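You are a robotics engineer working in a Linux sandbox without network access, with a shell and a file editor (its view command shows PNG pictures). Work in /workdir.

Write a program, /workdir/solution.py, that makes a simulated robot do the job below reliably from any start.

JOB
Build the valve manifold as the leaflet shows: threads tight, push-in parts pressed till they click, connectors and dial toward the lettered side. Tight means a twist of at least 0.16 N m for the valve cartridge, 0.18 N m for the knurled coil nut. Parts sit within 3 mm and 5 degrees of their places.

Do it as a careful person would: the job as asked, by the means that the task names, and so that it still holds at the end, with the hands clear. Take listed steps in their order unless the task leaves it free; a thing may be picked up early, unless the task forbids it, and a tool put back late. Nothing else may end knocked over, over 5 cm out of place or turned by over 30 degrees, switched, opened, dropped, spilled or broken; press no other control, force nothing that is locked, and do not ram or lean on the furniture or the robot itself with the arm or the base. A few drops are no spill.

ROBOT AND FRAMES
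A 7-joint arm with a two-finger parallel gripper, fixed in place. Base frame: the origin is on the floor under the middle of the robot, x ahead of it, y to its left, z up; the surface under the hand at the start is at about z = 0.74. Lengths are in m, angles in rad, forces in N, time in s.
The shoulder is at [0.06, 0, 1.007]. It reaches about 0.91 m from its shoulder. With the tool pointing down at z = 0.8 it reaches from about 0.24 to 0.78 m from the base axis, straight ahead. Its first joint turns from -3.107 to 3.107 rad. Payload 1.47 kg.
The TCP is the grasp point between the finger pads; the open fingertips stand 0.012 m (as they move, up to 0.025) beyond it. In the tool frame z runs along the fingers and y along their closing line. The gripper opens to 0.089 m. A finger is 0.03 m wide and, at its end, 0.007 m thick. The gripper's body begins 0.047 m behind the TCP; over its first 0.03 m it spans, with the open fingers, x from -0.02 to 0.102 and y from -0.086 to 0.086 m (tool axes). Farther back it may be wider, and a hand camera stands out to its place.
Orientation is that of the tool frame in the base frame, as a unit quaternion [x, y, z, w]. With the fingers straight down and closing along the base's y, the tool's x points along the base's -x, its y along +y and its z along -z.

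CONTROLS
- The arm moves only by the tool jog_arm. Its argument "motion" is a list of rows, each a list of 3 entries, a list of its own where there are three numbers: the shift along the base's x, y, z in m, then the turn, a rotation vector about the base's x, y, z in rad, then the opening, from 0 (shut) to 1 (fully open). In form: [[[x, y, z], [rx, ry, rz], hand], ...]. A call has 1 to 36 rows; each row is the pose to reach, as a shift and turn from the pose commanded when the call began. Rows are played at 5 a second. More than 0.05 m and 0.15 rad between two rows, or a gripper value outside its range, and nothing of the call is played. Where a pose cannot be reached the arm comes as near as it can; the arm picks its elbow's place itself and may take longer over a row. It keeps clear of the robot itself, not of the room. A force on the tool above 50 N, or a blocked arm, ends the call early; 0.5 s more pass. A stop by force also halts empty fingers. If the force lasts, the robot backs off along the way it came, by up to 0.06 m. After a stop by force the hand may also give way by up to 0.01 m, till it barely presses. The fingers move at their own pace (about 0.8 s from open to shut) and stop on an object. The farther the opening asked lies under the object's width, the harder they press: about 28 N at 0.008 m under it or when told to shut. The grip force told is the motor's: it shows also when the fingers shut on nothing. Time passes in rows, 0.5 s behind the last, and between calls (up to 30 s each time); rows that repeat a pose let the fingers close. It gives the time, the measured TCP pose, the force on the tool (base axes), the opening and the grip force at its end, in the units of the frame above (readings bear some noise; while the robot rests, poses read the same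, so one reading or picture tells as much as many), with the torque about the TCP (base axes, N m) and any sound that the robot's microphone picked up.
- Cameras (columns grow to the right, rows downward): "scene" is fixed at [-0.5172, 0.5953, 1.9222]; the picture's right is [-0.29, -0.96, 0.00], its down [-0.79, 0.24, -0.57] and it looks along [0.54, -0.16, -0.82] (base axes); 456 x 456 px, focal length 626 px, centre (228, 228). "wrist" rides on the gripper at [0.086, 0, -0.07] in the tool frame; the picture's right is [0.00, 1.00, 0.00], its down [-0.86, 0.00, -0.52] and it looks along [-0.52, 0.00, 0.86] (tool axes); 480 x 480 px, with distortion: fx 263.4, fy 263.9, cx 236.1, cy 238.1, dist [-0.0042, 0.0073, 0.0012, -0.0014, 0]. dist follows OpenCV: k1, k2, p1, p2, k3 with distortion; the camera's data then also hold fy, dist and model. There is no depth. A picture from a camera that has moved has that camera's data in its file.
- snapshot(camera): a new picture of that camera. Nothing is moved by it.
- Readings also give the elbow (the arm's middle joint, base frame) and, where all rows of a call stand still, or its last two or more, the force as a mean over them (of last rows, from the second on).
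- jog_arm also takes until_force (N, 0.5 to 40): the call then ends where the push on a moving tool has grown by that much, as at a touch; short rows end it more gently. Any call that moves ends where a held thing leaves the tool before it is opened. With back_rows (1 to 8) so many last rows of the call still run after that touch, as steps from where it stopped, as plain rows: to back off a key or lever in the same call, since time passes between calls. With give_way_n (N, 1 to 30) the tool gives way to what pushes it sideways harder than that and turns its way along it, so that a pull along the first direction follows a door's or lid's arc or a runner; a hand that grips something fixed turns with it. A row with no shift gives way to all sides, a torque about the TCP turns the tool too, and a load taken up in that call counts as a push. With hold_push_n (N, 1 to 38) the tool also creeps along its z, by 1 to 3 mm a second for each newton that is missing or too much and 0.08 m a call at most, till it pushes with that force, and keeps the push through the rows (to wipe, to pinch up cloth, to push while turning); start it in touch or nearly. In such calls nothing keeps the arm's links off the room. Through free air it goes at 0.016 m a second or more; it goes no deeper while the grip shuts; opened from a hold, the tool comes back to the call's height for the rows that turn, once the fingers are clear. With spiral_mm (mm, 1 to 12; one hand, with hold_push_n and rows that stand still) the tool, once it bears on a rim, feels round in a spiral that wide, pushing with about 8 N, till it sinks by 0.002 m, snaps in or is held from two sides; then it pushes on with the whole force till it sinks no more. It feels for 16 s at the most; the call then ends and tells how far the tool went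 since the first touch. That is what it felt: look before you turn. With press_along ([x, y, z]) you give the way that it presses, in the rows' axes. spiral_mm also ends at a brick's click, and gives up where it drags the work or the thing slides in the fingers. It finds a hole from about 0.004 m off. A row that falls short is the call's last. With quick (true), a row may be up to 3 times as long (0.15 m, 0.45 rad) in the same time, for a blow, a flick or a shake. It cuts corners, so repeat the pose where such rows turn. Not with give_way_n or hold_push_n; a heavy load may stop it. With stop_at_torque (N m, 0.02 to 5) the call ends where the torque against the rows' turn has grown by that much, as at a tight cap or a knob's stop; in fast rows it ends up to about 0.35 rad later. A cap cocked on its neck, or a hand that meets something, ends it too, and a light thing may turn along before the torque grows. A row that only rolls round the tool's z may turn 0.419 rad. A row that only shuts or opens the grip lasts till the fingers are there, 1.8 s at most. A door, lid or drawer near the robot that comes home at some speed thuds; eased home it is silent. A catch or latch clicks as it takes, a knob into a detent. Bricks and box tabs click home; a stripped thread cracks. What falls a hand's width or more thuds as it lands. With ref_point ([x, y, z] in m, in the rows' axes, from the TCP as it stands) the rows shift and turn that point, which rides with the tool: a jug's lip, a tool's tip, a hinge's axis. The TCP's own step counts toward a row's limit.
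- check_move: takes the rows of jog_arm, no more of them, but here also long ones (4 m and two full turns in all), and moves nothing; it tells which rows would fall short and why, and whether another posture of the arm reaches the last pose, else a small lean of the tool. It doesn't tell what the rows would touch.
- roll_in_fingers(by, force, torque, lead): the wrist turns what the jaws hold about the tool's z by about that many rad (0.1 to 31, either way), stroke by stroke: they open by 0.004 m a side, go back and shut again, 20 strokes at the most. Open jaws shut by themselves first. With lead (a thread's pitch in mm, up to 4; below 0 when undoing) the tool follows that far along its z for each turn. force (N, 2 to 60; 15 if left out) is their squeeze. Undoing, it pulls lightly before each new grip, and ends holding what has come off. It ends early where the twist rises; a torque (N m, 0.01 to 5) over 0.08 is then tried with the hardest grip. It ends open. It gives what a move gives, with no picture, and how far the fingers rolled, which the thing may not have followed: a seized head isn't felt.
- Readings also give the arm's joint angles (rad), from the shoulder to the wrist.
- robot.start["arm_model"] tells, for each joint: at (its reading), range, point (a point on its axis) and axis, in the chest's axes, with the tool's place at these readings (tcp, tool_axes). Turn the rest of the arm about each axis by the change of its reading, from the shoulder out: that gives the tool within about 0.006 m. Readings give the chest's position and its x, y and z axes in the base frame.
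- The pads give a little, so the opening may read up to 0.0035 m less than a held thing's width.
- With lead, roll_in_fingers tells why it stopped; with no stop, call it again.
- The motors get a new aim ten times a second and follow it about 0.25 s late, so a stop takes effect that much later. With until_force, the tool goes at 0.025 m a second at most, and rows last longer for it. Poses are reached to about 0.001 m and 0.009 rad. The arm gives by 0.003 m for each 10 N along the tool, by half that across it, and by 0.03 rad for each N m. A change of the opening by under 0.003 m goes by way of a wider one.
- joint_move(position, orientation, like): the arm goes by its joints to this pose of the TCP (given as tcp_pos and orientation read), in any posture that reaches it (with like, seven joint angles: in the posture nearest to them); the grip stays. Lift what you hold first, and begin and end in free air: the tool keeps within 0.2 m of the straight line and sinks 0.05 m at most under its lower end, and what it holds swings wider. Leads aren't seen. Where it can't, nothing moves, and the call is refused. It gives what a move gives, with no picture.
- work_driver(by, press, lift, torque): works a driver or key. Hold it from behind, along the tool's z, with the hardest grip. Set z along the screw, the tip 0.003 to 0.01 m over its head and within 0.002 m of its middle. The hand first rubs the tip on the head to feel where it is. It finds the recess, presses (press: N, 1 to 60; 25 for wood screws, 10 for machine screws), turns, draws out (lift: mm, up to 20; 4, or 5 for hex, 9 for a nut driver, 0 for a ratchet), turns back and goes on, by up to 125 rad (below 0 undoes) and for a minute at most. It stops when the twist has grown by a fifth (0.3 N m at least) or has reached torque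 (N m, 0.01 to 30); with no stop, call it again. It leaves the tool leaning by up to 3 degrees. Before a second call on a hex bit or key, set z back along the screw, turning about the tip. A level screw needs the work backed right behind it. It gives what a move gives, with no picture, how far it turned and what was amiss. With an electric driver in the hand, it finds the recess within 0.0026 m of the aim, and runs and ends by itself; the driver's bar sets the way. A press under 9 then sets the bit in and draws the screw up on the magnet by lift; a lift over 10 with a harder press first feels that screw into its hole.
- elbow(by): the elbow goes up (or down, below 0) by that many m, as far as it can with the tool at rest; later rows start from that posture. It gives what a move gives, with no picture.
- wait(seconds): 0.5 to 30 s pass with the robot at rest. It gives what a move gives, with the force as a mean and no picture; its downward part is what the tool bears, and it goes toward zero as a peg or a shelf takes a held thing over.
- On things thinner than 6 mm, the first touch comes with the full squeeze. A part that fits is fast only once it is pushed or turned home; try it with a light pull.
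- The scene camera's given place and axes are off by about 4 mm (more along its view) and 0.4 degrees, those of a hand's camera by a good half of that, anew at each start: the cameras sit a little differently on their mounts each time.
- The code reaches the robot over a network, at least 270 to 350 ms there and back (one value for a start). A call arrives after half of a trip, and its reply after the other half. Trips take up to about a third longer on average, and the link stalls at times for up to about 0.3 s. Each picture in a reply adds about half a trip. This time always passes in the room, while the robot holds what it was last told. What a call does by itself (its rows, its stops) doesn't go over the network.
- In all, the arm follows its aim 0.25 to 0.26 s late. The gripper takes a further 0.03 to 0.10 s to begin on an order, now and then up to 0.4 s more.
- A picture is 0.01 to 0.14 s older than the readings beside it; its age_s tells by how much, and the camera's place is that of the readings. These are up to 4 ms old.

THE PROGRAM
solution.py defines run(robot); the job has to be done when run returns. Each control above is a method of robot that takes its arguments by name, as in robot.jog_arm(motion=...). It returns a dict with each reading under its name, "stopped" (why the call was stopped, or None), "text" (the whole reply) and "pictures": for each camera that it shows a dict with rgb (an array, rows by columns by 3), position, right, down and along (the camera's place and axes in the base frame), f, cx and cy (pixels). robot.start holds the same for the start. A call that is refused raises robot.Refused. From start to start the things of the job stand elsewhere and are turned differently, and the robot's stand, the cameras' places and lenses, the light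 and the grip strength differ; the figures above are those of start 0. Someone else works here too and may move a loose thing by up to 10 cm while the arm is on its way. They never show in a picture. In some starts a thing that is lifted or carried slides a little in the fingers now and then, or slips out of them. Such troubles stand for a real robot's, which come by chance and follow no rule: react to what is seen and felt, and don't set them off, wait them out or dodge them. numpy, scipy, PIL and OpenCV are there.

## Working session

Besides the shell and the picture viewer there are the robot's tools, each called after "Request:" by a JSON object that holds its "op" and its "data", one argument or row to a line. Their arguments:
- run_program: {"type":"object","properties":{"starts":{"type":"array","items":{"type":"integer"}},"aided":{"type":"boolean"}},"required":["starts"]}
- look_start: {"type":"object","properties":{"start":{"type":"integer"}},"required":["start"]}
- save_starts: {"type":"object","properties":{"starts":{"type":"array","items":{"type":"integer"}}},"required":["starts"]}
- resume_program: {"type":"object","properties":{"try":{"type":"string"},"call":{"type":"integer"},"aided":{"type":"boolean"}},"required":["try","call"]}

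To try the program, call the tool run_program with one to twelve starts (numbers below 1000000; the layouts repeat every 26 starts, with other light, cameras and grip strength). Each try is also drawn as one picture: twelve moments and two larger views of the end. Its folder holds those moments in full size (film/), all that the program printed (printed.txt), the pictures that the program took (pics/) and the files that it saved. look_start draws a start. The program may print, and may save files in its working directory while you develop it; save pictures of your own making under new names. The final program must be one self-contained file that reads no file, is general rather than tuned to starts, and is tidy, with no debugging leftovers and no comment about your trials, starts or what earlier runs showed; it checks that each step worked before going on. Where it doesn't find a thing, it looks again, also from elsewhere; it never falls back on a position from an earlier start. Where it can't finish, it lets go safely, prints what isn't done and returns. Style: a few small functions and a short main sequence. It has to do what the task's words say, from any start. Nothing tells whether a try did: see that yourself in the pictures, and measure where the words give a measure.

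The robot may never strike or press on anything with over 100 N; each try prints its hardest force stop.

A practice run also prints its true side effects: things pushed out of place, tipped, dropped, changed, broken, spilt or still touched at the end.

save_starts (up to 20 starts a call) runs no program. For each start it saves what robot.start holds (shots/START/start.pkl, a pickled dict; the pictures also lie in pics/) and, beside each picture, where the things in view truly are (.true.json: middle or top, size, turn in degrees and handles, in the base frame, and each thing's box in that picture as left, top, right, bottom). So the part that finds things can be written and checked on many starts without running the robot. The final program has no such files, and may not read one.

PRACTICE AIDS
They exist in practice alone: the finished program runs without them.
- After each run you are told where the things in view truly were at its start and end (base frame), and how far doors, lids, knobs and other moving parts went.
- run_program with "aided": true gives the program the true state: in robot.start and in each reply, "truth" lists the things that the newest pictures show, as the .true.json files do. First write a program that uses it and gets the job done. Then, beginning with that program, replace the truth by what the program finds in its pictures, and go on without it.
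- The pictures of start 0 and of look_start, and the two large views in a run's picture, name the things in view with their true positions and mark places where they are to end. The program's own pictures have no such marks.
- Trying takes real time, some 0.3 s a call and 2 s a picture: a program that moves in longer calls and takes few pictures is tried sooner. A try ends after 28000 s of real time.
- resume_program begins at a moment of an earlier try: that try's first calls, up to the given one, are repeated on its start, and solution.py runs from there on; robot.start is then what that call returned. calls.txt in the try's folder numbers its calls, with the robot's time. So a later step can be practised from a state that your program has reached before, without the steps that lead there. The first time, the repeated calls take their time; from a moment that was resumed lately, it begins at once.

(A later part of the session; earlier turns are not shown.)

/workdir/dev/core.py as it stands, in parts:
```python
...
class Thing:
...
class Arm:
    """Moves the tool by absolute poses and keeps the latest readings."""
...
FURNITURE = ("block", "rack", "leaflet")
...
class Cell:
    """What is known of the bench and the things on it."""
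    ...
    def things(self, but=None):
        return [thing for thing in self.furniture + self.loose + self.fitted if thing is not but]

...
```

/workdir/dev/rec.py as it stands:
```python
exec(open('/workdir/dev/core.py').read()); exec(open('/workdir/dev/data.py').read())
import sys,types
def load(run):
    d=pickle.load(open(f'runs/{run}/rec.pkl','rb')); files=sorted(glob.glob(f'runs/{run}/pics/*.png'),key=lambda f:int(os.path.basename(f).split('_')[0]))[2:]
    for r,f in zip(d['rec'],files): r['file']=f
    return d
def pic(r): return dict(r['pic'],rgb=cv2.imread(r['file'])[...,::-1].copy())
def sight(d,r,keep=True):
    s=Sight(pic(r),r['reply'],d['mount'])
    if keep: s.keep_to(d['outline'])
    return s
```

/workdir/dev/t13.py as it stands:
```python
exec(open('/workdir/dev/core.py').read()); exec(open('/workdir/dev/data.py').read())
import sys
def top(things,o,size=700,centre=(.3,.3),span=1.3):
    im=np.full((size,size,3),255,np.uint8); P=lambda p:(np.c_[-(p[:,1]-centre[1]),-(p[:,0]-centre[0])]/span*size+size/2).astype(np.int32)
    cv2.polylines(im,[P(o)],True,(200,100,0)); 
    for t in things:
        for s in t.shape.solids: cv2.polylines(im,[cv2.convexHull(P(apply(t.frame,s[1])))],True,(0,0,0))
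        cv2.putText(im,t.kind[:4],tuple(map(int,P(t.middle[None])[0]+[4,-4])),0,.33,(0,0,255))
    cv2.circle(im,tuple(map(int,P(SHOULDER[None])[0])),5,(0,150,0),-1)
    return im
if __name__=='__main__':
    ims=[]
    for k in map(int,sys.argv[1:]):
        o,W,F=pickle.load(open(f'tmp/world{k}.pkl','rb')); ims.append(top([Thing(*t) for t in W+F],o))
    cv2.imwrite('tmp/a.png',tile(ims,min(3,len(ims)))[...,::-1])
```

View /workdir/tmp/a.png

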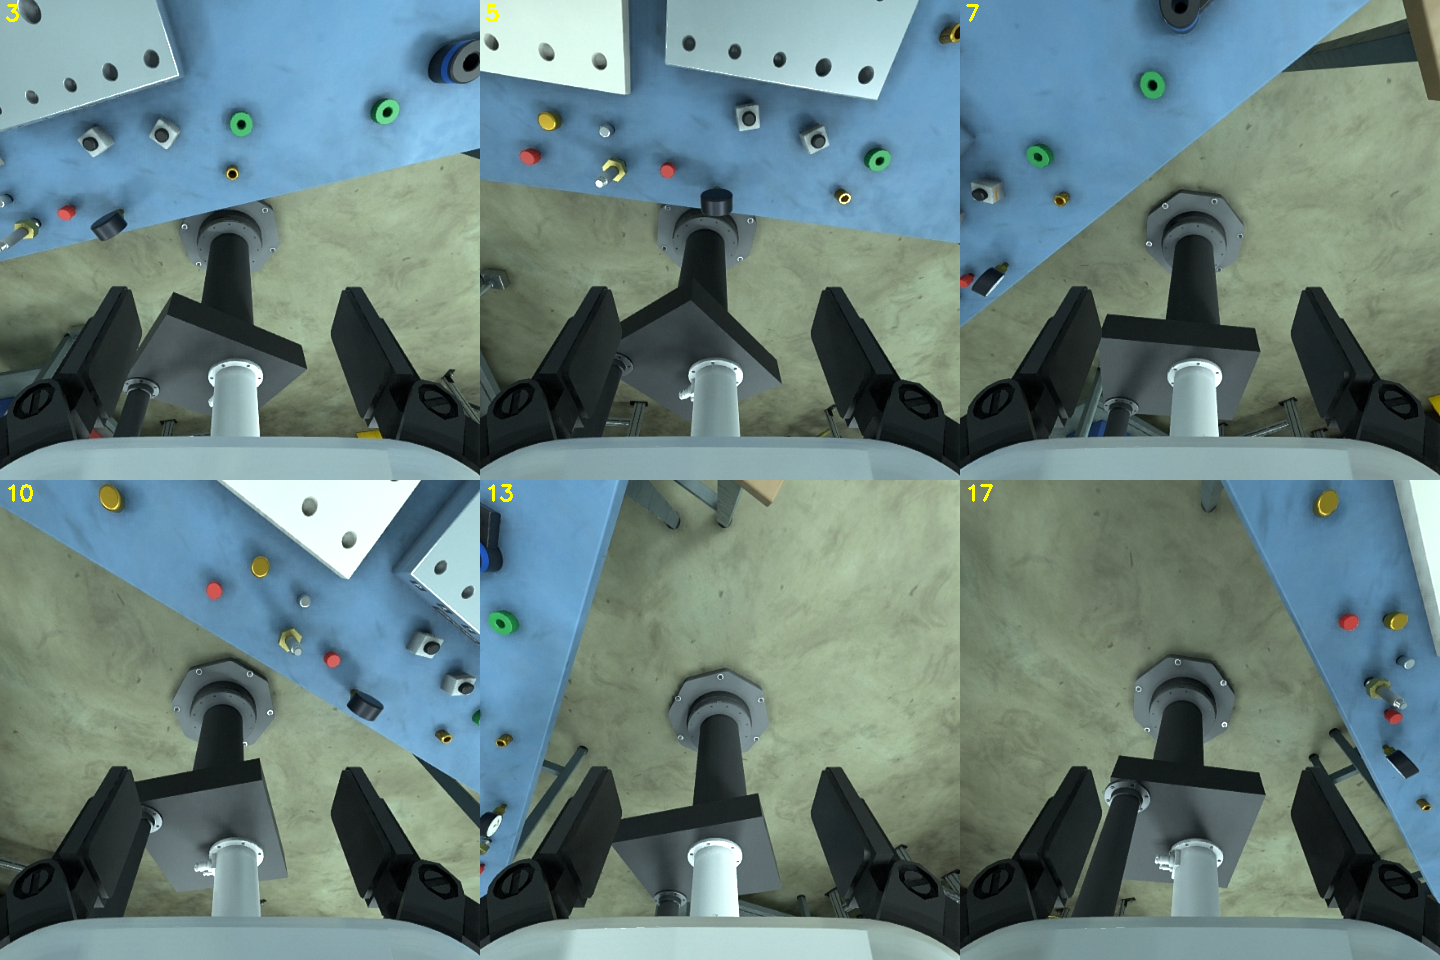

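```bash
cd /workdir; python - <<'E'
import json,glob,numpy as np
for s in sorted(glob.glob('/workdir/shots/*'),key=lambda p:int(p.split('/')[-1])):
    k=int(s.split('/')[-1])
    if k>25: continue
    T={}
    for f in glob.glob(s+'/pics/*.true.json'):
        j=json.load(open(f)); j=j if isinstance(j,list) else j.get('things',j)
        for t in j: T[(t['name'],tuple(t.get('centre',t.get('middle',[]))))]=t
    r=lambda t:np.hypot(t['centre'][0]-.06,t['centre'][1])
    P=[t for t in T.values() if t['name'].split()[-1] not in('block','rack','leaflet')]
    print(k,*['%s %.2f'%(t['name'].split()[-1],r(t)) for t in T.values() if t not in P],'n',len(P),'r %.2f-%.2f'%(min(map(r,P)),max(map(r,P))),[t['name'].split()[-1] for t in P if t['tilt']>5])
E
cat > dev/t22.py <<'E'
exec(open('/workdir/dev/rec.py').read()); exec(open('/workdir/dev/t13.py').read().split("if __name__")[0].split('import sys')[1])
np.set_printoptions(precision=2,suppress=True,linewidth=200)
def world(run,n):
    d=load(run); r=[r for r in d['rec'] if r['n']<=n][-1]; T=[Thing(*t) for t in r['things']]
    cell=Cell(Arm(types.SimpleNamespace(start=dict(r['reply'],arm_model=d['model'])))); cell.outline=d['outline']; cell.mount=d['mount']
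    cell.furniture=[t for t in T if t.kind in FURNITURE]; cell.block=cell.furniture[0]; cell.loose=[t for t in T if t.kind not in FURNITURE]
    return cell
if __name__=='__main__':
    c=world(sys.argv[1],int(sys.argv[2])); cv2.imwrite('tmp/a.png',top(c.things(),c.outline,900,(.35,.3),1.1))
E
python dev/t22.py 018_start115 285; grep -A3 "^SEARCH" runs/018_start115/log.txt | grep -o "cartridge([^)]*)"; grep "^INSPECT cart" runs/018_start115/log.txt | cut -c1-300
```

```text
0 n 16 r 0.29-0.77 ['cartridge']
1 n 16 r 0.39-0.84 []
2 n 16 r 0.24-0.63 ['cartridge']
3 n 16 r 0.25-0.73 []
4 n 16 r 0.27-0.71 []
5 n 16 r 0.40-0.75 []
6 n 16 r 0.34-0.74 []
7 n 16 r 0.36-0.72 []
8 n 16 r 0.30-0.72 []
9 n 16 r 0.30-0.75 ['stopper']
10 n 16 r 0.32-0.71 []
11 n 16 r 0.27-0.80 ['stopper']
12 n 16 r 0.42-0.79 []
13 n 16 r 0.32-0.77 ['stopper']
14 n 16 r 0.40-0.77 []
15 n 16 r 0.27-0.68 []
16 n 16 r 0.48-0.84 []
17 n 16 r 0.38-0.78 ['bung']
18 n 16 r 0.28-0.71 ['cartridge']
19 n 16 r 0.33-0.74 ['cartridge']
20 n 16 r 0.34-0.79 []
21 n 16 r 0.31-0.80 []
22 n 16 r 0.32-0.76 []
23 n 16 r 0.37-0.74 []
24 n 16 r 0.34-0.77 []
25 n 16 r 0.40-0.74 []
cartridge(0.1546 0.4035 0.778 yaw 123 tilt 0)
cartridge(0.2892 0.7698 0.778 yaw 145 tilt 0)
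cartridge(0.1280 0.4678 0.751 yaw 20 tilt 99)
cartridge(0.2894 0.7701 0.778 yaw 82 tilt 0)
cartridge(0.3048 0.6992 0.751 yaw -161 tilt 99)
cartridge(0.1284 0.4668 0.751 yaw 20 tilt 99)
cartridge(0.3052 0.6989 0.751 yaw -162 tilt 99)
cartridge(0.1276 0.4678 0.751 yaw 19 tilt 99)
cartridge(0.3053 0.6990 0.751 yaw -161 tilt 99)
cartridge(0.1278 0.4678 0.751 yaw 18 tilt 99)
INSPECT cartridge(0.1553 0.4046 0.778 yaw 127 tilt 0) 2 -> cartridge(0.1557 0.4046 0.778 yaw -172 tilt 0) true [0.156, 0.405, 0.778] yaw -112.0 tilt 0 err -0.3 -0.4
INSPECT cartridge(0.1546 0.4035 0.778 yaw 123 tilt 0) 2 -> cartridge(0.1544 0.4041 0.778 yaw 129 tilt 0) true [0.155, 0.404, 0.778] yaw -111.0 tilt 0 err -0.6 0.1
INSPECT cartridge(0.2894 0.7701 0.778 yaw 82 tilt 0) 2 -> cartridge(0.2897 0.7704 0.778 yaw 87 tilt 0) true [0.29, 0.77, 0.778] yaw -96.0 tilt 0 err -0.3 0.4
INSPECT cartridge(0.1284 0.4668 0.751 yaw 20 tilt 99) 2 -> cartridge(0.1280 0.4669 0.751 yaw 18 tilt 99) true [0.128, 0.468, 0.751] yaw -146.0 tilt 99 err 0.0 -1.1
INSPECT cartridge(0.1280 0.4669 0.751 yaw 18 tilt 99) 2 -> cartridge(0.1283 0.4669 0.751 yaw 18 tilt 99) true [0.128, 0.468, 0.751] yaw -146.0 tilt 99 err 0.3 -1.1
INSPECT cartridge(0.1276 0.4678 0.751 yaw 19 tilt 99) 2 -> cartridge(0.1278 0.4670 0.751 yaw 18 tilt 99) true [0.128, 0.468, 0.751] yaw -146.0 tilt 99 err -0.2 -1.0
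INSPECT cartridge(0.1278 0.4678 0.751 yaw 18 tilt 99) 2 -> cartridge(0.1281 0.4667 0.751 yaw 18 tilt 99) true [0.128, 0.468, 0.751] yaw -146.0 tilt 99 err 0.1 -1.3
```

View /workdir/tmp/a.png

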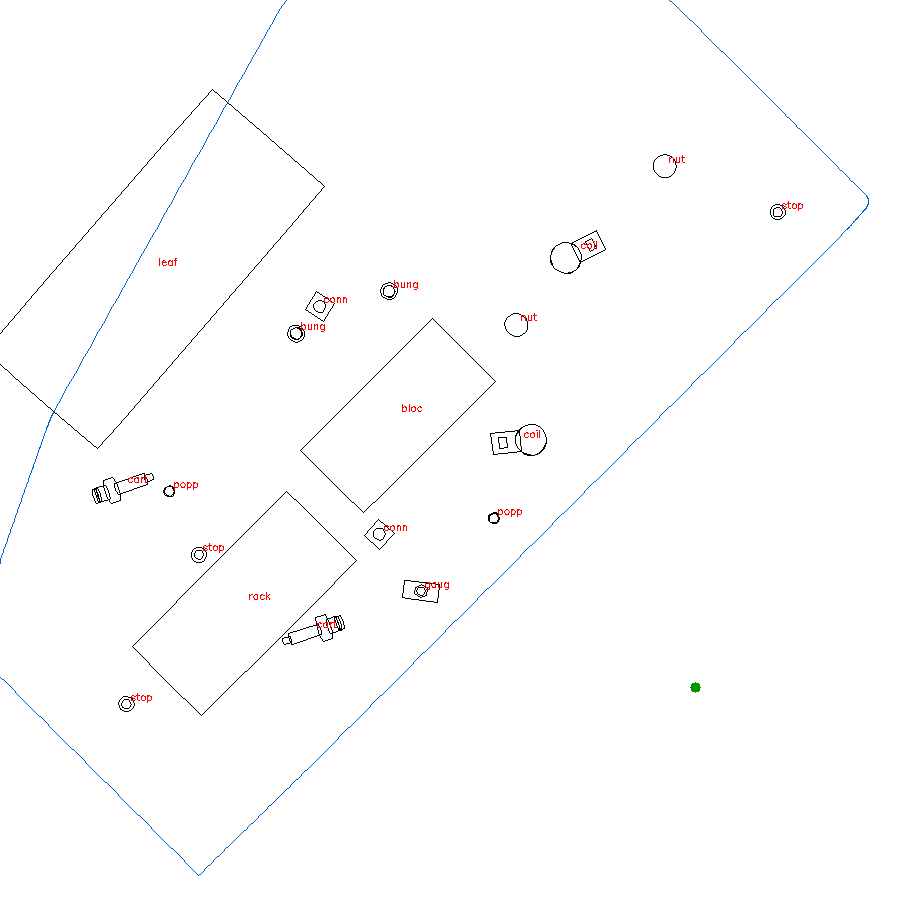

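```bash
cd /workdir/dev; wc -l *.py | tail -40; cat mk.sh; cat a_head.py a_i_shapes.py b_arm.py
```

```text
    57 base.py
   132 c_view.py
  1222 core.py
   240 d_sight.py
    42 data.py
    21 e1.py
    26 e2.py
    49 e3.py
    22 e4.py
    26 e5.py
     3 ed.py
    45 eh.py
   156 f_plan.py
   122 g_cell.py
   210 h_job.py
    84 log.py
    11 rec.py
    33 t1.py
    14 t10.py
    18 t11.py
    47 t12.py
    15 t13.py
     9 t14.py
    10 t15.py
    12 t16.py
    15 t17.py
     6 t18.py
    15 t19.py
    11 t2.py
    25 t20.py
    15 t21.py
     9 t22.py
    18 t3.py
    21 t4.py
    18 t5.py
    50 t6.py
    19 t7.py
    13 t8.py
    24 t9.py
  3311 total
#!/bin/bash
cd /workdir; cat dev/[a-d]_*.py dev/[f-z]_*.py > dev/core.py; cat dev/core.py dev/log.py "$@" > solution.py
import itertools
import re
from collections import namedtuple

import cv2
import numpy as np
from scipy.optimize import least_squares
from scipy.spatial import ConvexHull, cKDTree
from scipy.spatial.transform import Rotation

UP = np.array([0.0, 0.0, 1.0])
BENCH = 0.74                    # height of the bench
DECK = BENCH + 0.042            # height of the block's top
SHOULDER = np.array([0.06, 0.0, 1.007])
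FULL_OPEN = 0.0887
HIGH = 0.93                     # height of the TCP on its way from place to place

# The block's bores as x, y, radius. Its x runs along the lettered side, its y away from it.
BORES = np.array([[-92, 0, 6.5], [-46, 0, 6.5], [0, 0, 6.5], [46, 0, 8], [92, 0, 8],
                  [-78, 62, 9.8], [-2, 62, 9.8], [78, 62, 6]]) / 1000


class Trouble(Exception):
    """A step did not work out, and can be tried again."""


class Jam(Exception):
    """A part is stuck short of its seat."""


# ---------------------------------------------------------------- geometry

def spin(vector):
    return cv2.Rodrigues(np.asarray(vector, float))[0]


def rotvec(matrix):
    return Rotation.from_matrix(matrix).as_rotvec()


def pose(position=(0, 0, 0), rotation=np.eye(3)):
    matrix = np.eye(4)
    matrix[:3, :3], matrix[:3, 3] = rotation, position
    return matrix


def flat_pose(x, y, z, yaw):
    return pose((x, y, z), spin(UP * yaw))


def moved(frame, shift):
    return pose(shift) @ frame


def apply(frame, points):
    return np.asarray(points) @ frame[:3, :3].T + frame[:3, 3]


def distance(a, b):
    return np.linalg.norm(np.subtract(a, b), axis=-1)


def tool_pose(reply):
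    return pose(reply["tcp_pos"], Rotation.from_quat(reply["orientation"]).as_matrix())


def wrap(angle):
    return (angle + np.pi) % (2 * np.pi) - np.pi


def heading(angle):
    return np.array([np.cos(angle), np.sin(angle), 0.0])


def yaw_of(frame):
    return np.arctan2(-frame[0, 1], frame[1, 1])


def bearing(point):
    return np.arctan2(point[1] - SHOULDER[1], point[0] - SHOULDER[0])


def reach_of(point):
    return distance(point[:2], SHOULDER[:2])


def hand_axes(yaw, lean=0.0):
    """Fingers down with the camera toward yaw; a positive lean raises the camera's side."""
    return spin(UP * yaw) @ spin([0, -lean, 0]) @ np.diag([1.0, -1.0, -1.0])


# ---------------------------------------------------------------- shapes

BLUE, RED, GREEN, BRASS, GAUZE, BLACK, GREY, STEEL, CREAM, BAND, ORANGE = range(11)    # BLUE is the bench's


def rod(radius, low, high, sides=16):
    """Corners of a rod along z, from measures in mm."""
    turns = np.arange(sides) * 2 * np.pi / sides
    return np.array([[radius * np.cos(t), radius * np.sin(t), z] for z in {low, high} for t in turns]) / 1000


def box(xs, ys, zs):
    """Points on the edges of a box, from its limits in mm."""
    lines = [np.linspace(a, b, 2 + int(abs(b - a) // 40)) for a, b in (xs, ys, zs)]
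    return np.array([p for p in itertools.product(*lines)
                     if sum(v in (line[0], line[-1]) for v, line in zip(p, lines)) >= 2]) / 1000


def dial(radius, back, front):
    """A round of the gauge's case, whose dial looks along x."""
    return rod(radius, back, front, 24)[:, [2, 0, 1]] + [0, 0, 0.044]


def skin(corners, gap=0.003):
    """Points all over the outside of a convex solid."""
    points = []
    for a, b, c in corners[ConvexHull(corners).simplices]:
        count = int(max(np.linalg.norm(b - a), np.linalg.norm(c - a), np.linalg.norm(c - b)) / gap) + 2
        i, j = np.triu_indices(count)
        points.append(a + np.outer(i, b - a) / (count - 1) + np.outer(count - 1 - j, c - a) / (count - 1))
    points = np.vstack(points)
    return points[np.unique(np.round(points / gap * 1.3), axis=0, return_index=True)[1]]


class Shape:
    """Convex solids as (colour, corners, marks...); a mark is a flat patch (colour, corners) on its solid.

    The origin is at the middle of the foot. The rests are the ways in which the thing can lie,
    as (tilt, turn about its own axis) in degrees.
    """

    def __init__(self, *solids, rests=((0, 0),), gap=0.003):
        self.solids = solids
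        self.corners = np.vstack([solid[1] for solid in solids])
        self.middles = np.array([solid[1].mean(0) for solid in solids])
        self.middle = (self.corners.min(0) + self.corners.max(0)) / 2
        self.radius = np.linalg.norm(self.corners - self.middle, axis=1).max()
        self.skin = np.vstack([skin(solid[1], gap) for solid in solids])
        self.rests = [spin([0, np.radians(tilt), 0]) @ spin(UP * np.radians(turn)) for tilt, turn in rests]


ANY_WAY = ((0, 0), (90, 0), (180, 0))
SHAPES = {
    "block": Shape((STEEL, box((-114, 114), (-20, 88), (-42, 0)),
                    *[(BLACK, rod(1000 * r, 0, 0) + [x, y, 0]) for x, y, r in BORES]), gap=0.004),
    "rack": Shape((GREY, box((-134, 134), (-60, 60), (0, 24)), (CREAM, box((-134, 134), (-60, 60), (24, 24)))),
                  gap=0.004),
    "leaflet": Shape((CREAM, np.vstack([box((-212, 212), (-2, 2), (0, 302)) @ spin([0.47, 0, 0]),
                                        box((-212, 212), (0, 180), (0, 1))])), gap=0.008),
    "strainer": Shape((GAUZE, rod(8, 0, 16)), (BRASS, rod(8.2, 16, 18), (GAUZE, rod(5.5, 18, 18))), rests=ANY_WAY),
    "poppet": Shape((STEEL, rod(5.8, 0, 3)), (BLACK, rod(6.5, 3, 5.5)), (STEEL, rod(6.8, 5.5, 22)), rests=ANY_WAY),
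    "cartridge": Shape((STEEL, rod(8.5, 0, 3.5)), (BLACK, rod(9, 3.5, 6)), (STEEL, rod(9, 6, 17)),
                       (BRASS, rod(15, 17, 29, 6)), (STEEL, rod(7, 29, 67)), (STEEL, rod(4, 67, 76)),
                       rests=((0, 0), (99, 90))),
    "bung": Shape((BRASS, rod(7, 0, 3)), (BLACK, rod(7.5, 3, 5.5)), (BRASS, rod(7.3, 5.5, 10)),
                  (BRASS, rod(10.4, 10, 24)), rests=ANY_WAY),
    "stopper": Shape((RED, rod(5.7, 0, 9)), (RED, rod(9.4, 9, 23)), rests=ANY_WAY),
    "coil": Shape((BLACK, rod(19, 0, 19, 24)), (BAND, rod(19, 19, 32, 24)), (BLACK, rod(18.7, 32, 40, 24)),
                  (BLACK, box((13, 48), (-13, 13), (0, 16))), (STEEL, box((30, 39), (-6.5, 6.5), (16, 26))),
                  rests=((0, 0), (180, 0), (90, 80), (90, -80))),
    "nut": Shape((GREEN, rod(14, 0, 15, 20), (BLACK, rod(4.5, 15, 15)), (BLACK, rod(4.5, 0, 0))),
                 rests=((0, 0), (90, 0))),
    "connector": Shape((GREY, box((-13, 13), (-13, 13), (0, 26)),
                        *[(ORANGE, box((x, x), (-11, 11), (16, 20))) for x in (-13, 13)]),
                       (BLACK, rod(7.3, 26, 35)), rests=((0, 0), (90, 0), (90, 90), (180, 0))),
    "gauge": Shape((BRASS, rod(5, 0, 12)), (BRASS, rod(8, 12, 23, 6)),
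                   (BLACK, dial(22, -10.5, 10.5), (CREAM, dial(19.5, 10.5, 10.5))),
                   rests=((0, 0), (90, 180), (90, 0), (67, 90), (67, -90))),
}


class Thing:
    def __init__(self, kind, frame):
        self.kind, self.shape, self.frame = kind, SHAPES[kind], frame
        self.middle = apply(frame, self.shape.middle)
        self.upright = frame[2, 2] > 0.98

    def skin(self):
        return apply(self.frame, self.shape.skin)

    def nudged(self, shift, turn=0.0):
        """The thing shifted, and turned about the upright through its middle."""
        rotation = spin(UP * turn)
        return Thing(self.kind, pose(self.middle + shift - rotation @ self.middle, rotation) @ self.frame)

    def hides(self, point, eye):
        skin = self.skin()
        nearest = skin[np.linalg.norm(skin - point, axis=1).argmin()]
        return self.kind == "leaflet" or (nearest - point) @ (eye - nearest) > 0


def resting(kind, rest, x, y, yaw, level=BENCH):
    """The thing lying in this way on a surface, with its middle over x, y."""
    shape, rotation = SHAPES[kind], spin(UP * yaw) @ rest
    middle = rotation @ shape.middle
    return Thing(kind, pose((x - middle[0], y - middle[1], level - (shape.corners @ rotation[2]).min()), rotation))


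def tip_reach(width):
    """How far the fingertips stand beyond the TCP at this opening."""
    return np.sqrt(0.055 ** 2 - (width / 2 - 0.009) ** 2) - 0.030


def hand_boxes(width, play=0.0):
    """Fingers, links, body, camera and wrist as boxes (low, high) in the tool frame; the fingers may open by play."""
    inner, outer, tip = width / 2, width / 2 + play, tip_reach(width)
    finger = np.array([[(-0.015, inner, -0.047), (0.015, outer + 0.008, tip)],
                       [(-0.015, inner, -0.047), (0.015, outer + 0.016, tip - 0.005)],
                       [(-0.019, inner, -0.047), (0.019, outer + 0.036, tip - 0.043)]])
    other = finger.copy()
    other[..., 1] = -finger[:, ::-1, 1]
    side = max(0.054, outer + 0.042)
    return np.vstack([finger, other, [[(-0.020, -side, -0.100), (0.030, side, -0.047)],
                                      [(-0.042, -0.054, -0.160), (0.042, 0.054, -0.077)],
                                      [(0.000, -0.030, -0.160), (0.104, 0.030, -0.044)],
                                      [(-0.060, -0.060, -0.310), (0.060, 0.060, -0.160)]]])


def box_corners(boxes):
    return np.array([list(itertools.product(*np.transpose(limits))) for limits in boxes])


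# ---------------------------------------------------------------- arm

class Arm:
    """Moves the tool by absolute poses and keeps the latest readings."""

    def __init__(self, robot):
        self.robot, self.model = robot, robot.start["arm_model"]
        self.chest = np.array(robot.start["chest position"])
        self.reply, self.aim = robot.start, tool_pose(robot.start)
        self.width = FULL_OPEN      # the opening asked for
        self.load = 0.0             # the width of what is held
        self.clicked = False

    @property
    def tool(self):
        return tool_pose(self.reply)

    def chain(self, angles):
        """The tool's pose and the joints' points and axes at these joint angles."""
        frame, points, axes = pose(self.chest), [], []
        for point, axis, turn in zip(self.model["point"], self.model["axis"], angles - self.model["at"]):
            points.append(apply(frame, point))
            axes.append(frame[:3, :3] @ axis)
            rotation = spin(np.multiply(axis, turn))
            frame = frame @ pose(point - rotation @ point, rotation)
        tool = frame @ pose(self.model["tcp"], np.transpose(self.model["tool_axes"]))
        return tool, np.array(points), np.array(axes)

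    def posture(self, goal):
        """Joint angles for this pose with the elbow up, or None if it is not in easy reach."""
        wrist = apply(goal, (0, 0, -0.247))
        if not 0.17 < reach_of(wrist) < 0.78:
            return None
        toward = bearing(wrist)
        angles = np.array([toward, 0.4, 0, 1.8, 0, 0.9, wrap(toward - yaw_of(goal) + np.pi)])
        free = [0, 1, 3, 4, 5, 6]
        for _ in range(25):
            tool, points, axes = self.chain(angles)
            error = np.r_[goal[:3, 3] - tool[:3, 3], cv2.Rodrigues(goal[:3, :3] @ tool[:3, :3].T)[0].ravel()]
            if np.abs(error).max() < 1e-3:
                angles[6] = wrap(angles[6])
                low, high = np.transpose(self.model["range"])
                easy = np.all((angles > low + 0.15) & (angles < high - 0.15)) and 0.42 < angles[3] < 2.9
                return angles if easy and abs(angles[5]) > 0.2 else None
            jacobian = np.vstack([np.cross(axes, tool[:3, 3] - points).T, axes.T])[:, free]
            step = np.linalg.solve(jacobian.T @ jacobian + 1e-4 * np.eye(6), jacobian.T @ error)
            angles[free] += step * min(1, 0.4 / np.abs(step).max())
        return None

    def note(self, reply, goal=None):
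        """Takes in a move's reply; the goal is given where the move was to end there."""
        short = reply["stopped"] or any("out of reach" in key for key in reply)
        self.reply = reply
        self.aim = self.tool if short or goal is None else goal
        self.clicked |= "snap" in str(reply.get("heard"))
        if self.load and (reply["opening"] < self.load - 0.004 or "left" in (reply["stopped"] or "")):
            self.load = reply["opening"] if reply["opening"] > 0.005 else 0.0
            raise Trouble("the part slipped in the fingers")
        return reply

    def jog(self, goal, step=0.04, rest=0, **feel):
        """Goes straight to the goal in rows of this step, then rests for some rows."""
        shift, turn = goal[:3, 3] - self.aim[:3, 3], rotvec(goal[:3, :3] @ self.aim[:3, :3].T)
        count = int(np.clip(np.ceil(max(np.linalg.norm(shift) / step, np.linalg.norm(turn) / 0.13)), 1, 36 - rest))
        shares = np.minimum(np.arange(1, count + rest + 1) / count, 1)
        rows = [[(shift * s).tolist(), (turn * s).tolist(), self.width / FULL_OPEN] for s in shares]
        return self.note(self.robot.jog_arm(motion=rows, **feel), None if "hold_push_n" in feel else goal)

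    def go(self, goal, step=0.04, rest=0):
        """Goes through free air to the goal, and checks that it got there."""
        if "left" in (self.jog(goal, step, rest)["stopped"] or ""):
            self.jog(goal, step, rest)
        if self.reply["stopped"] or distance(self.tool[:3, 3], goal[:3, 3]) > 0.012:
            raise Trouble("a move fell short")

    def grip(self, width):
        self.width, self.load = min(width, FULL_OPEN), 0.0
        return self.jog(self.aim)["opening"]

    def rise(self, by):
        self.go(moved(self.aim, UP * by), 0.02)

    def above(self, goal):
        return self.tool[2, 3] - goal[2, 3]

    def feel_to(self, goal, force=5.0, step=0.005):
        """Goes to the goal or till it touches; tells how far above the goal it ended."""
        self.jog(goal, step, until_force=force)
        return self.above(goal)

    def sink(self, depth, force):
        """Goes straight down from where the tool is, till it pushes with this force."""
        self.feel_to(pose(self.tool[:3, 3] - UP * depth, self.aim[:3, :3]), force, 0.002)

    def roll(self, by, torque):
        """Screws what is between the fingers on, and ends open; tells why it stopped, if it did."""
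        self.load = 0.0
        reply = self.note(self.robot.roll_in_fingers(by=by, lead=np.sign(by) * 1.5, torque=torque))
        self.width = reply["opening"]
        return reply["stopped"] or ""

    def picture(self, camera="wrist"):
        return self.robot.snapshot(camera=camera)["pictures"][camera]

    def swing(self, goal):
        """Goes to a high goal by the joints, which also brings the elbow back up; a long way is taken in stages."""
        start, end = np.array(self.reply["joint angles"]), self.posture(goal)
        if end is None:
            raise Trouble("a place is out of reach")
        count = int(np.abs((end - start)[[0, 4, 5]] / (0.9, 0.7, 0.7)).max()) + 1
        for angles in np.linspace(start, end, count + 1)[1:]:
            stage = goal if np.allclose(angles, end) else lifted(self.chain(angles)[0])
            quaternion = Rotation.from_matrix(stage[:3, :3]).as_quat()
            self.note(self.robot.joint_move(position=stage[:3, 3].tolist(), orientation=quaternion.tolist(),
                                            like=angles.tolist()), stage)

    def travel(self, goal):
        """Goes up, in toward the robot, round, out and down to the goal; a goal close by is reached more directly."""
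        def through(*stages):
            for stage in stages:
                if np.abs(stage - self.aim).max() > 0.004 and (stage is goal or np.abs(stage - goal).max() > 0.004):
                    self.go(stage, rest=int(stage is goal))

        turn = np.linalg.norm(rotvec(goal[:3, :3] @ self.aim[:3, :3].T))
        if distance(goal[:2, 3], self.aim[:2, 3]) > 0.12 or turn > 0.3:
            through(lifted(self.aim), drawn_in(self.aim))
            self.swing(drawn_in(goal))
        through(lifted(self.aim), lifted(goal), goal)


def lifted(tool):
    """The pose raised to where the hand and its load pass over everything on the bench."""
    return moved(tool, UP * max(0.0, HIGH + 0.04 * np.hypot(*tool[:2, 2]) - tool[2, 3]))


def drawn_in(tool):
    """The lifted pose, drawn in so far that the hand passes in front of the leaflet."""
    return moved(lifted(tool), -heading(bearing(tool[:3, 3])) * max(0.0, reach_of(tool[:3, 3]) - 0.6))
```

```bash
cd /workdir/dev; cat f_plan.py g_cell.py
```

```text
# ---------------------------------------------------------------- planning grasps

TURNS = np.arange(24) * np.pi / 12
ROUND = np.array([heading(turn) for turn in TURNS])
ALONG_X, ALONG_Y, ALONG_Z, FLATS = ROUND[::12], ROUND[6::12], np.array([UP, -UP]), ROUND[2::4]

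# Where a part can be held: the two ends of the line that the pads meet, the width (all in mm) and the
# directions in which the fingers can close. A part is fitted by its first grip.
GRIPS = {
    "strainer": [((0, 0, 4), (0, 0, 18), 16.4, ROUND)],
    "poppet": [((0, 0, 7), (0, 0, 22), 13.6, ROUND)],
    "cartridge": [((0, 0, 17), (0, 0, 29), 26, FLATS), ((0, 0, 33), (0, 0, 58), 14, ROUND),
                  ((-3, 0, 0), (3, 0, 76), 76, ALONG_Z)],
    "bung": [((0, 0, 10), (0, 0, 24), 20.8, ROUND)],
    "stopper": [((0, 0, 9), (0, 0, 23), 18.8, ROUND)],
    "coil": [((0, 0, 18), (0, 0, 40), 38, ROUND)],
    "nut": [((0, 0, 1), (0, 0, 15), 28, ROUND)],
    "connector": [((0, 0, 6), (0, 0, 26), 26, ALONG_Y), ((0, 0, 6), (0, 0, 26), 26, ALONG_X),
                  ((0, 0, 6), (0, 0, 26), 36, ROUND)],
    "gauge": [((-10, 0, 44), (10, 0, 44), 43, ALONG_Y), ((0, 0, 34), (0, 0, 58), 21, ALONG_X),
              ((-4, 0, 0), (4, 0, 66), 66, ALONG_Z)],
}
LEANS = (0, 0.2, -0.2, 0.4, -0.44, -0.52, -0.6, 0.6, 0.8, 0.97, 1.05, 1.13)

Plan = namedtuple("Plan", "thing grasp width opening goal")


def grasps(thing, step=None):
    """Ways to hold the thing, or for a step those by which it can be fitted.

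    Each is a tool pose at the middle of the grip, the grip's width, the shifts from that pose at which the
    pads have enough of the thing, and the cost of each shift.
    """
    for rank, (start, end, width, closings) in enumerate(GRIPS[thing.kind][:1 if step else None]):
        line, width = apply(thing.frame, np.linspace(start, end, 15) / 1000), width / 1000
        middle = line.mean(0)
        if step:
            offsets = [0] if step.torque else np.arange(-9, 10, 3), [(start[2] + end[2]) / 2 - 1000 * step.tips]
        else:
            offsets = np.arange(-9, 10, 3), np.arange(-3, 20, 1.5)
        across, depth = np.reshape(np.meshgrid(*offsets), (2, -1)) / 1000
        shifts = np.c_[across, 0 * depth, depth - tip_reach(width)]
        for closing in closings @ thing.frame[:3, :3].T:
            yaw = np.arctan2(closing[0], -closing[1])
            for lean in LEANS[:1 if step else None] if abs(closing[2]) < 0.17 else ():
                axes = hand_axes(yaw, lean)
                x, _, z = ((line - middle) @ axes).T[..., None]
                holds = (np.clip((depth - z) / 0.005, 0, 1) * (np.abs(across - x) < 0.014)).mean(0)
                costs = (rank + abs(lean) + 0.1 * abs(wrap(yaw - bearing(middle))) + 60 * np.abs(across)
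                         + 10 * depth - 3 * holds)
                yield pose(middle, axes), width, shifts[holds > 0.3], costs[holds > 0.3]


def clear(points, tool, boxes, shifts=np.zeros((1, 3)), margin=0.0):
    """For each shift of the tool along its own axes, whether its boxes are clear of the bench and the points."""
    lowest = (box_corners(boxes) @ tool[2, :3]).min() + tool[2, 3]
    free = lowest + shifts @ tool[2, :3] > BENCH + 0.0015
    local = (points - tool[:3, 3]) @ tool[:3, :3]
    local = local[np.abs(local[:, 1]) < boxes[:, 1, 1].max()]
    for low, high in boxes + [[-margin, 0, 0], [margin, 0, 0]]:
        if free.any():
            near = local[((local > low + shifts.min(0)) & (local < high + shifts.max(0))).all(1), None] - shifts[free]
            free[free] = ~((near > low) & (near < high)).all(2).any(0)
    return free


class Planner:
    """Finds poses in which the hand is in reach and clear of the bench and of these things."""

    def __init__(self, arm, things):
        self.arm, self.reached = arm, {}
        self.tree = cKDTree(np.vstack([thing.skin() for thing in things]))

    def around(self, tool):
        """The points of the things that the hand may meet at about this pose."""
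        lists = self.tree.query_ball_point(apply(tool, [(0, 0, -0.03), (0, 0, -0.21)]), 0.16)
        return self.tree.data[lists[0] + lists[1]]

    def in_reach(self, tool):
        """Whether the arm can travel to this pose."""
        key = tuple(np.round(tool[:3] / (0.05, 0.05, 0.05, 0.01)).ravel())
        if key not in self.reached:
            stages = [tool, lifted(tool), drawn_in(tool)]
            postures = list(itertools.takewhile(lambda angles: angles is not None, map(self.arm.posture, stages)))
            boxes = hand_boxes(0.04) + [[-0.01], [0.01]]
            self.reached[key] = (len(postures) == 3 and np.abs(np.diff(postures, axis=0)[:, 4::2]).max() < 0.7
                                 and reach_of(apply(stages[2], (0, 0, -0.25))) < 0.66
                                 and all(clear(self.around(at), at, boxes) for at in np.linspace(*stages[1:], 4)))
        return self.reached[key]

    def move(self, thing, goals, step=None, plays=(0.006, 0.003)):
        """A plan to bring the thing to one of these poses, with as much play round the fingers as can be had."""
        carries, own = np.reshape(goals, (-1, 4, 4)) @ np.linalg.inv(thing.frame), thing.skin()
        for play in plays:
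            options = []
            for grasp, width, shifts, costs in grasps(thing, step):
                tools, boxes = carries @ grasp, hand_boxes(width + 0.003, play)
                fair = np.flatnonzero((np.abs(tools[:, 2, 1]) < 0.05) & (tools[:, 2, 2] < -0.4))
                if not len(fair) or not len(shifts):
                    continue
                if (free := clear(np.vstack([own, self.around(grasp)]), grasp, boxes, shifts, 0.6 * play)).any():
                    fair = sorted(fair, key=lambda i: -tools[i, :3, 0] @ heading(bearing(tools[i, :3, 3])))
                    options.append((costs[free], shifts[free], grasp, width, boxes, fair))
            for costs, shifts, grasp, width, boxes, fair in sorted(options, key=lambda option: option[0].min()):
                for index in fair if self.in_reach(grasp @ pose(shifts[costs.argmin()])) else ():
                    tool = carries[index] @ grasp
                    if not clear(own[:0], tool, boxes, shifts).any():
                        break
                    free = clear(self.around(tool), tool, boxes, shifts, 0.6 * play)
                    shift = pose(shifts[np.where(free, costs, np.inf).argmin()])
                    if free.any() and self.in_reach(tool @ shift) and self.in_reach(grasp @ shift):
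                        return Plan(thing, grasp @ shift, width, width + 0.003 + 2 * play, goals[index])
        return None

    def free_spots(self, outline, near, radius):
        """Roomy places well inside the bench and in easy reach, the best first."""
        span = np.arange(-0.6, 0.6, 0.02)
        spots = grid(pose(SHOULDER * [1, 1, 0]), span, span).reshape(-1, 3)[:, :2]
        edges = ConvexHull(outline[:, :2]).equations
        spots = spots[((spots @ edges[:, :2].T + edges[:, 2]).max(1) < -0.07)
                      & (np.abs(distance(spots, SHOULDER[:2]) - 0.47) < 0.13)]
        room = cKDTree(self.tree.data[:, :2]).query(spots)[0] - radius
        chosen = []
        for index in np.argsort(0.05 * distance(spots, near[:2]) - np.minimum(room, 0.08)):
            if room[index] > 0.02 and all(distance(spots[index], spot) > 0.07 for spot in chosen):
                chosen.append(spots[index])
        return chosen[:8]

    def rearrange(self, thing, outline):
        """A plan to stand the thing up at a free spot, or else to lay it down where that can be done next."""
        def poses(rest, spots):
            yaws = TURNS[4:21:2] if thing.upright else TURNS[::2]     # what stands ends with its front not outward
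            return [resting(thing.kind, rest, *spot, bearing(spot) + yaw).frame for spot in spots for yaw in yaws]

        spots = self.free_spots(outline, thing.middle, thing.shape.radius)
        plan = self.move(thing, poses(np.eye(3), spots))
        inverted = thing.frame[2, 2] < -0.9
        rest = thing.shape.rests[-1 if thing.kind == "coil" else 1] if inverted else thing.frame[:3, :3]
        for spot in () if plan or thing.upright else spots:
            beds = [bed for bed in poses(rest, [spot])
                    if self.move(Thing(thing.kind, bed), poses(np.eye(3), [spot]), plays=[0.009])]
            rolls = [bed[:3, :3] @ spin(UP * turn) for bed in beds for turn in TURNS[:None if inverted else 1]]
            if plan := self.move(thing, [resting(thing.kind, roll, *spot, 0).frame for roll in rolls]):
                break
        return plan

    def look_pose(self, point, side):
        """A pose from which the hand camera has a close view of the point from about this side."""
        outward, boxes = bearing(point), hand_boxes(FULL_OPEN) + [[-0.015], [0.015]]
        for turn, away, lean in itertools.product((0, 0.4, -0.4), (0.11, 0.15, 0.2), (0, 0.25, 0.5, 0.75, -0.25)):
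            axes = spin(heading(outward - np.pi / 2) * lean) @ hand_axes(side + turn)
            tool = pose(point - away * axes[:, 2], axes)
            if self.in_reach(tool) and clear(self.around(tool), tool, boxes):
                return tool
        return None

# ---------------------------------------------------------------- knowing the bench

class Cell:
    """What is known of the bench and the things on it."""

    def __init__(self, arm):
        self.arm, self.mount = arm, np.zeros(6)
        self.block = self.edges = self.outline = self.held = None
        self.furniture, self.loose, self.fitted = [], [], []

    def things(self, but=None):
        return [thing for thing in self.furniture + self.loose + self.fitted if thing is not but]

    def planner(self, but=None):
        return Planner(self.arm, self.things(but))

    def look(self, tool=None):
        """A sight from this pose, or from where the hand is."""
        if tool is not None:
            self.arm.travel(tool)
        sight = Sight(self.arm.picture(), self.arm.reply, self.mount)
        if self.outline is not None:
            sight.keep_to(self.outline)
        return sight

    def look_over(self, point, yaw):
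        """A sight with the fingers pointing down at this point, or at the nearest one in reach."""
        for inward in sorted(np.arange(-0.1, 0.4, 0.02), key=abs):
            tool = pose(point - inward * heading(bearing(point)), hand_axes(yaw))
            if reach_of(tool[:3, 3]) < 0.6 and self.arm.posture(tool) is not None:
                return self.look(tool)
        raise Trouble("a place is out of reach")

    def look_at_block(self, block, turn=0.0):
        """A sight of the block's top, from over its far side if there is no turn."""
        return self.look_over(apply(block, (0, 0.031 - 0.045 * np.cos(turn), 0.15)), yaw_of(block) + np.pi / 2 + turn)

    def find_block(self):
        """The block's rough pose, from looks along the bench that begin at its middle."""
        scene = View(self.arm.picture("scene"))
        blue = scene.on_plane(np.argwhere(bench_pixels(log_shades(scene.rgb)))[:, ::-1], BENCH)
        middle = bearing(blue[distance(blue, SHOULDER) < 0.85].mean(0))
        for radius, turn in itertools.product((0.5, 0.36), (0, 0.4, -0.4, 0.8, -0.8, 1.2, -1.2)):
            point = SHOULDER * [1, 1, 0] + radius * heading(middle + turn) + UP * 1.03
            if (block := match_bores(dark_spots(self.look_over(point, middle + turn)))) is not None:
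                return block
        raise Trouble("the block is not found")

    def sweep(self, block, aside=0.02):
        """Sights of the whole bench, from along a line through the block."""
        return [self.look_over(apply(block, (x, aside, 0.24)), yaw_of(block) + np.pi)
                for x in np.linspace(-0.54, 0.45, 7)]

    def survey(self):
        """Measures the block's pose and the camera's mounting, and finds all things on the bench."""
        block = self.find_block()
        sights = [self.look_at_block(block, turn) for turn in (-np.pi / 2, 0, np.pi / 2)] + self.sweep(block)
        block, self.mount, error = calibrate(sights, block)
        if error > 0.4:
            raise Trouble("the views of the block do not agree")
        self.block, self.outline = Thing("block", block), bench_outline(sights[3:])
        self.edges = edge_offsets(sights[1], block, 0.0025)[0]
        for sight in sights:
            sight.keep_to(self.outline)
        self.furniture = [self.block] + discover(sights, [self.block], ("rack", "leaflet"), SHOULDER, 1.0, least=0.006)
        self.loose = discover(sights, self.furniture, PARTS, SHOULDER, 0.9)

    def follow_block(self):
        """Looks where the block is now, and takes the fitted parts along; gives the move that it has made."""
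        start = self.block.frame
        for _ in range(3):
            sight = self.look_at_block(self.block.frame)
            frame = follow_edges(sight, self.block.frame, self.edges)
            block = refit(self.block, [sight], self.furniture[1:], 0.032) if frame is None else Thing("block", frame)
            if block is None:
                raise Trouble("the block is not found")
            move = block.frame @ np.linalg.inv(self.block.frame)
            self.fitted = [Thing(thing.kind, move @ thing.frame) for thing in self.fitted]
            self.block = self.furniture[0] = block
            if frame is not None:
                break
        return self.block.frame @ np.linalg.inv(start)

    def search(self, aside=0.02):
        """Looks the bench over anew, and the tops of the block and the rack."""
        sights = self.sweep(self.block.frame, aside)
        self.loose = []
        for support in [None] + [thing for thing in self.furniture if thing.kind != "leaflet"]:
            self.loose += discover(sights, self.things(), PARTS, SHOULDER, 0.9, support=support)

    def inspect(self, thing):
        """Renews what is known around a loose thing by close looks from two sides; gives those sights."""
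        planner, level = self.planner(), thing.skin()[:, 2].min()
        walls = np.vstack([other.skin() for other in self.furniture if other.kind != "leaflet"])
        x, y, _ = thing.middle - walls[distance(walls, thing.middle).argmin()]
        tools = [planner.look_pose(thing.middle, np.arctan2(y, x) + turn) for turn in (-0.8, 0.8)]
        sights = [self.look(tool) for tool in tools if tool is not None]
        for index, other in enumerate(self.loose):
            if distance(other.middle, thing.middle) < 0.15:
                self.loose[index] = other is not thing and refit(other, sights, self.things(other)) or other
        self.loose.remove(thing)
        support = next((other for other in self.furniture if abs(other.skin()[:, 2].max() - level) < 0.003), None)
        self.loose += discover(sights, self.things(), PARTS, thing.middle, 0.13, support=support)
        return sights

    def find(self, kind):
        """A loose part of this kind that has just been seen from close by, and the sights of it."""
        asides = [0.02, -0.08, 0.12]
        for _ in range(12):
            parts = [thing for thing in self.loose if thing.kind == kind]
            if not parts and not asides:
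                break
            if not parts:
                self.search(asides.pop(0))
                continue
            guess = min(parts, key=lambda part: distance(part.middle, self.block.middle) + (not part.upright))
            sights = self.inspect(guess)
            for part in self.loose:
                if part.kind == kind and part not in parts and distance(part.middle, guess.middle) < 0.015:
                    return part, sights
        raise Trouble(f"no {kind} is found")
```

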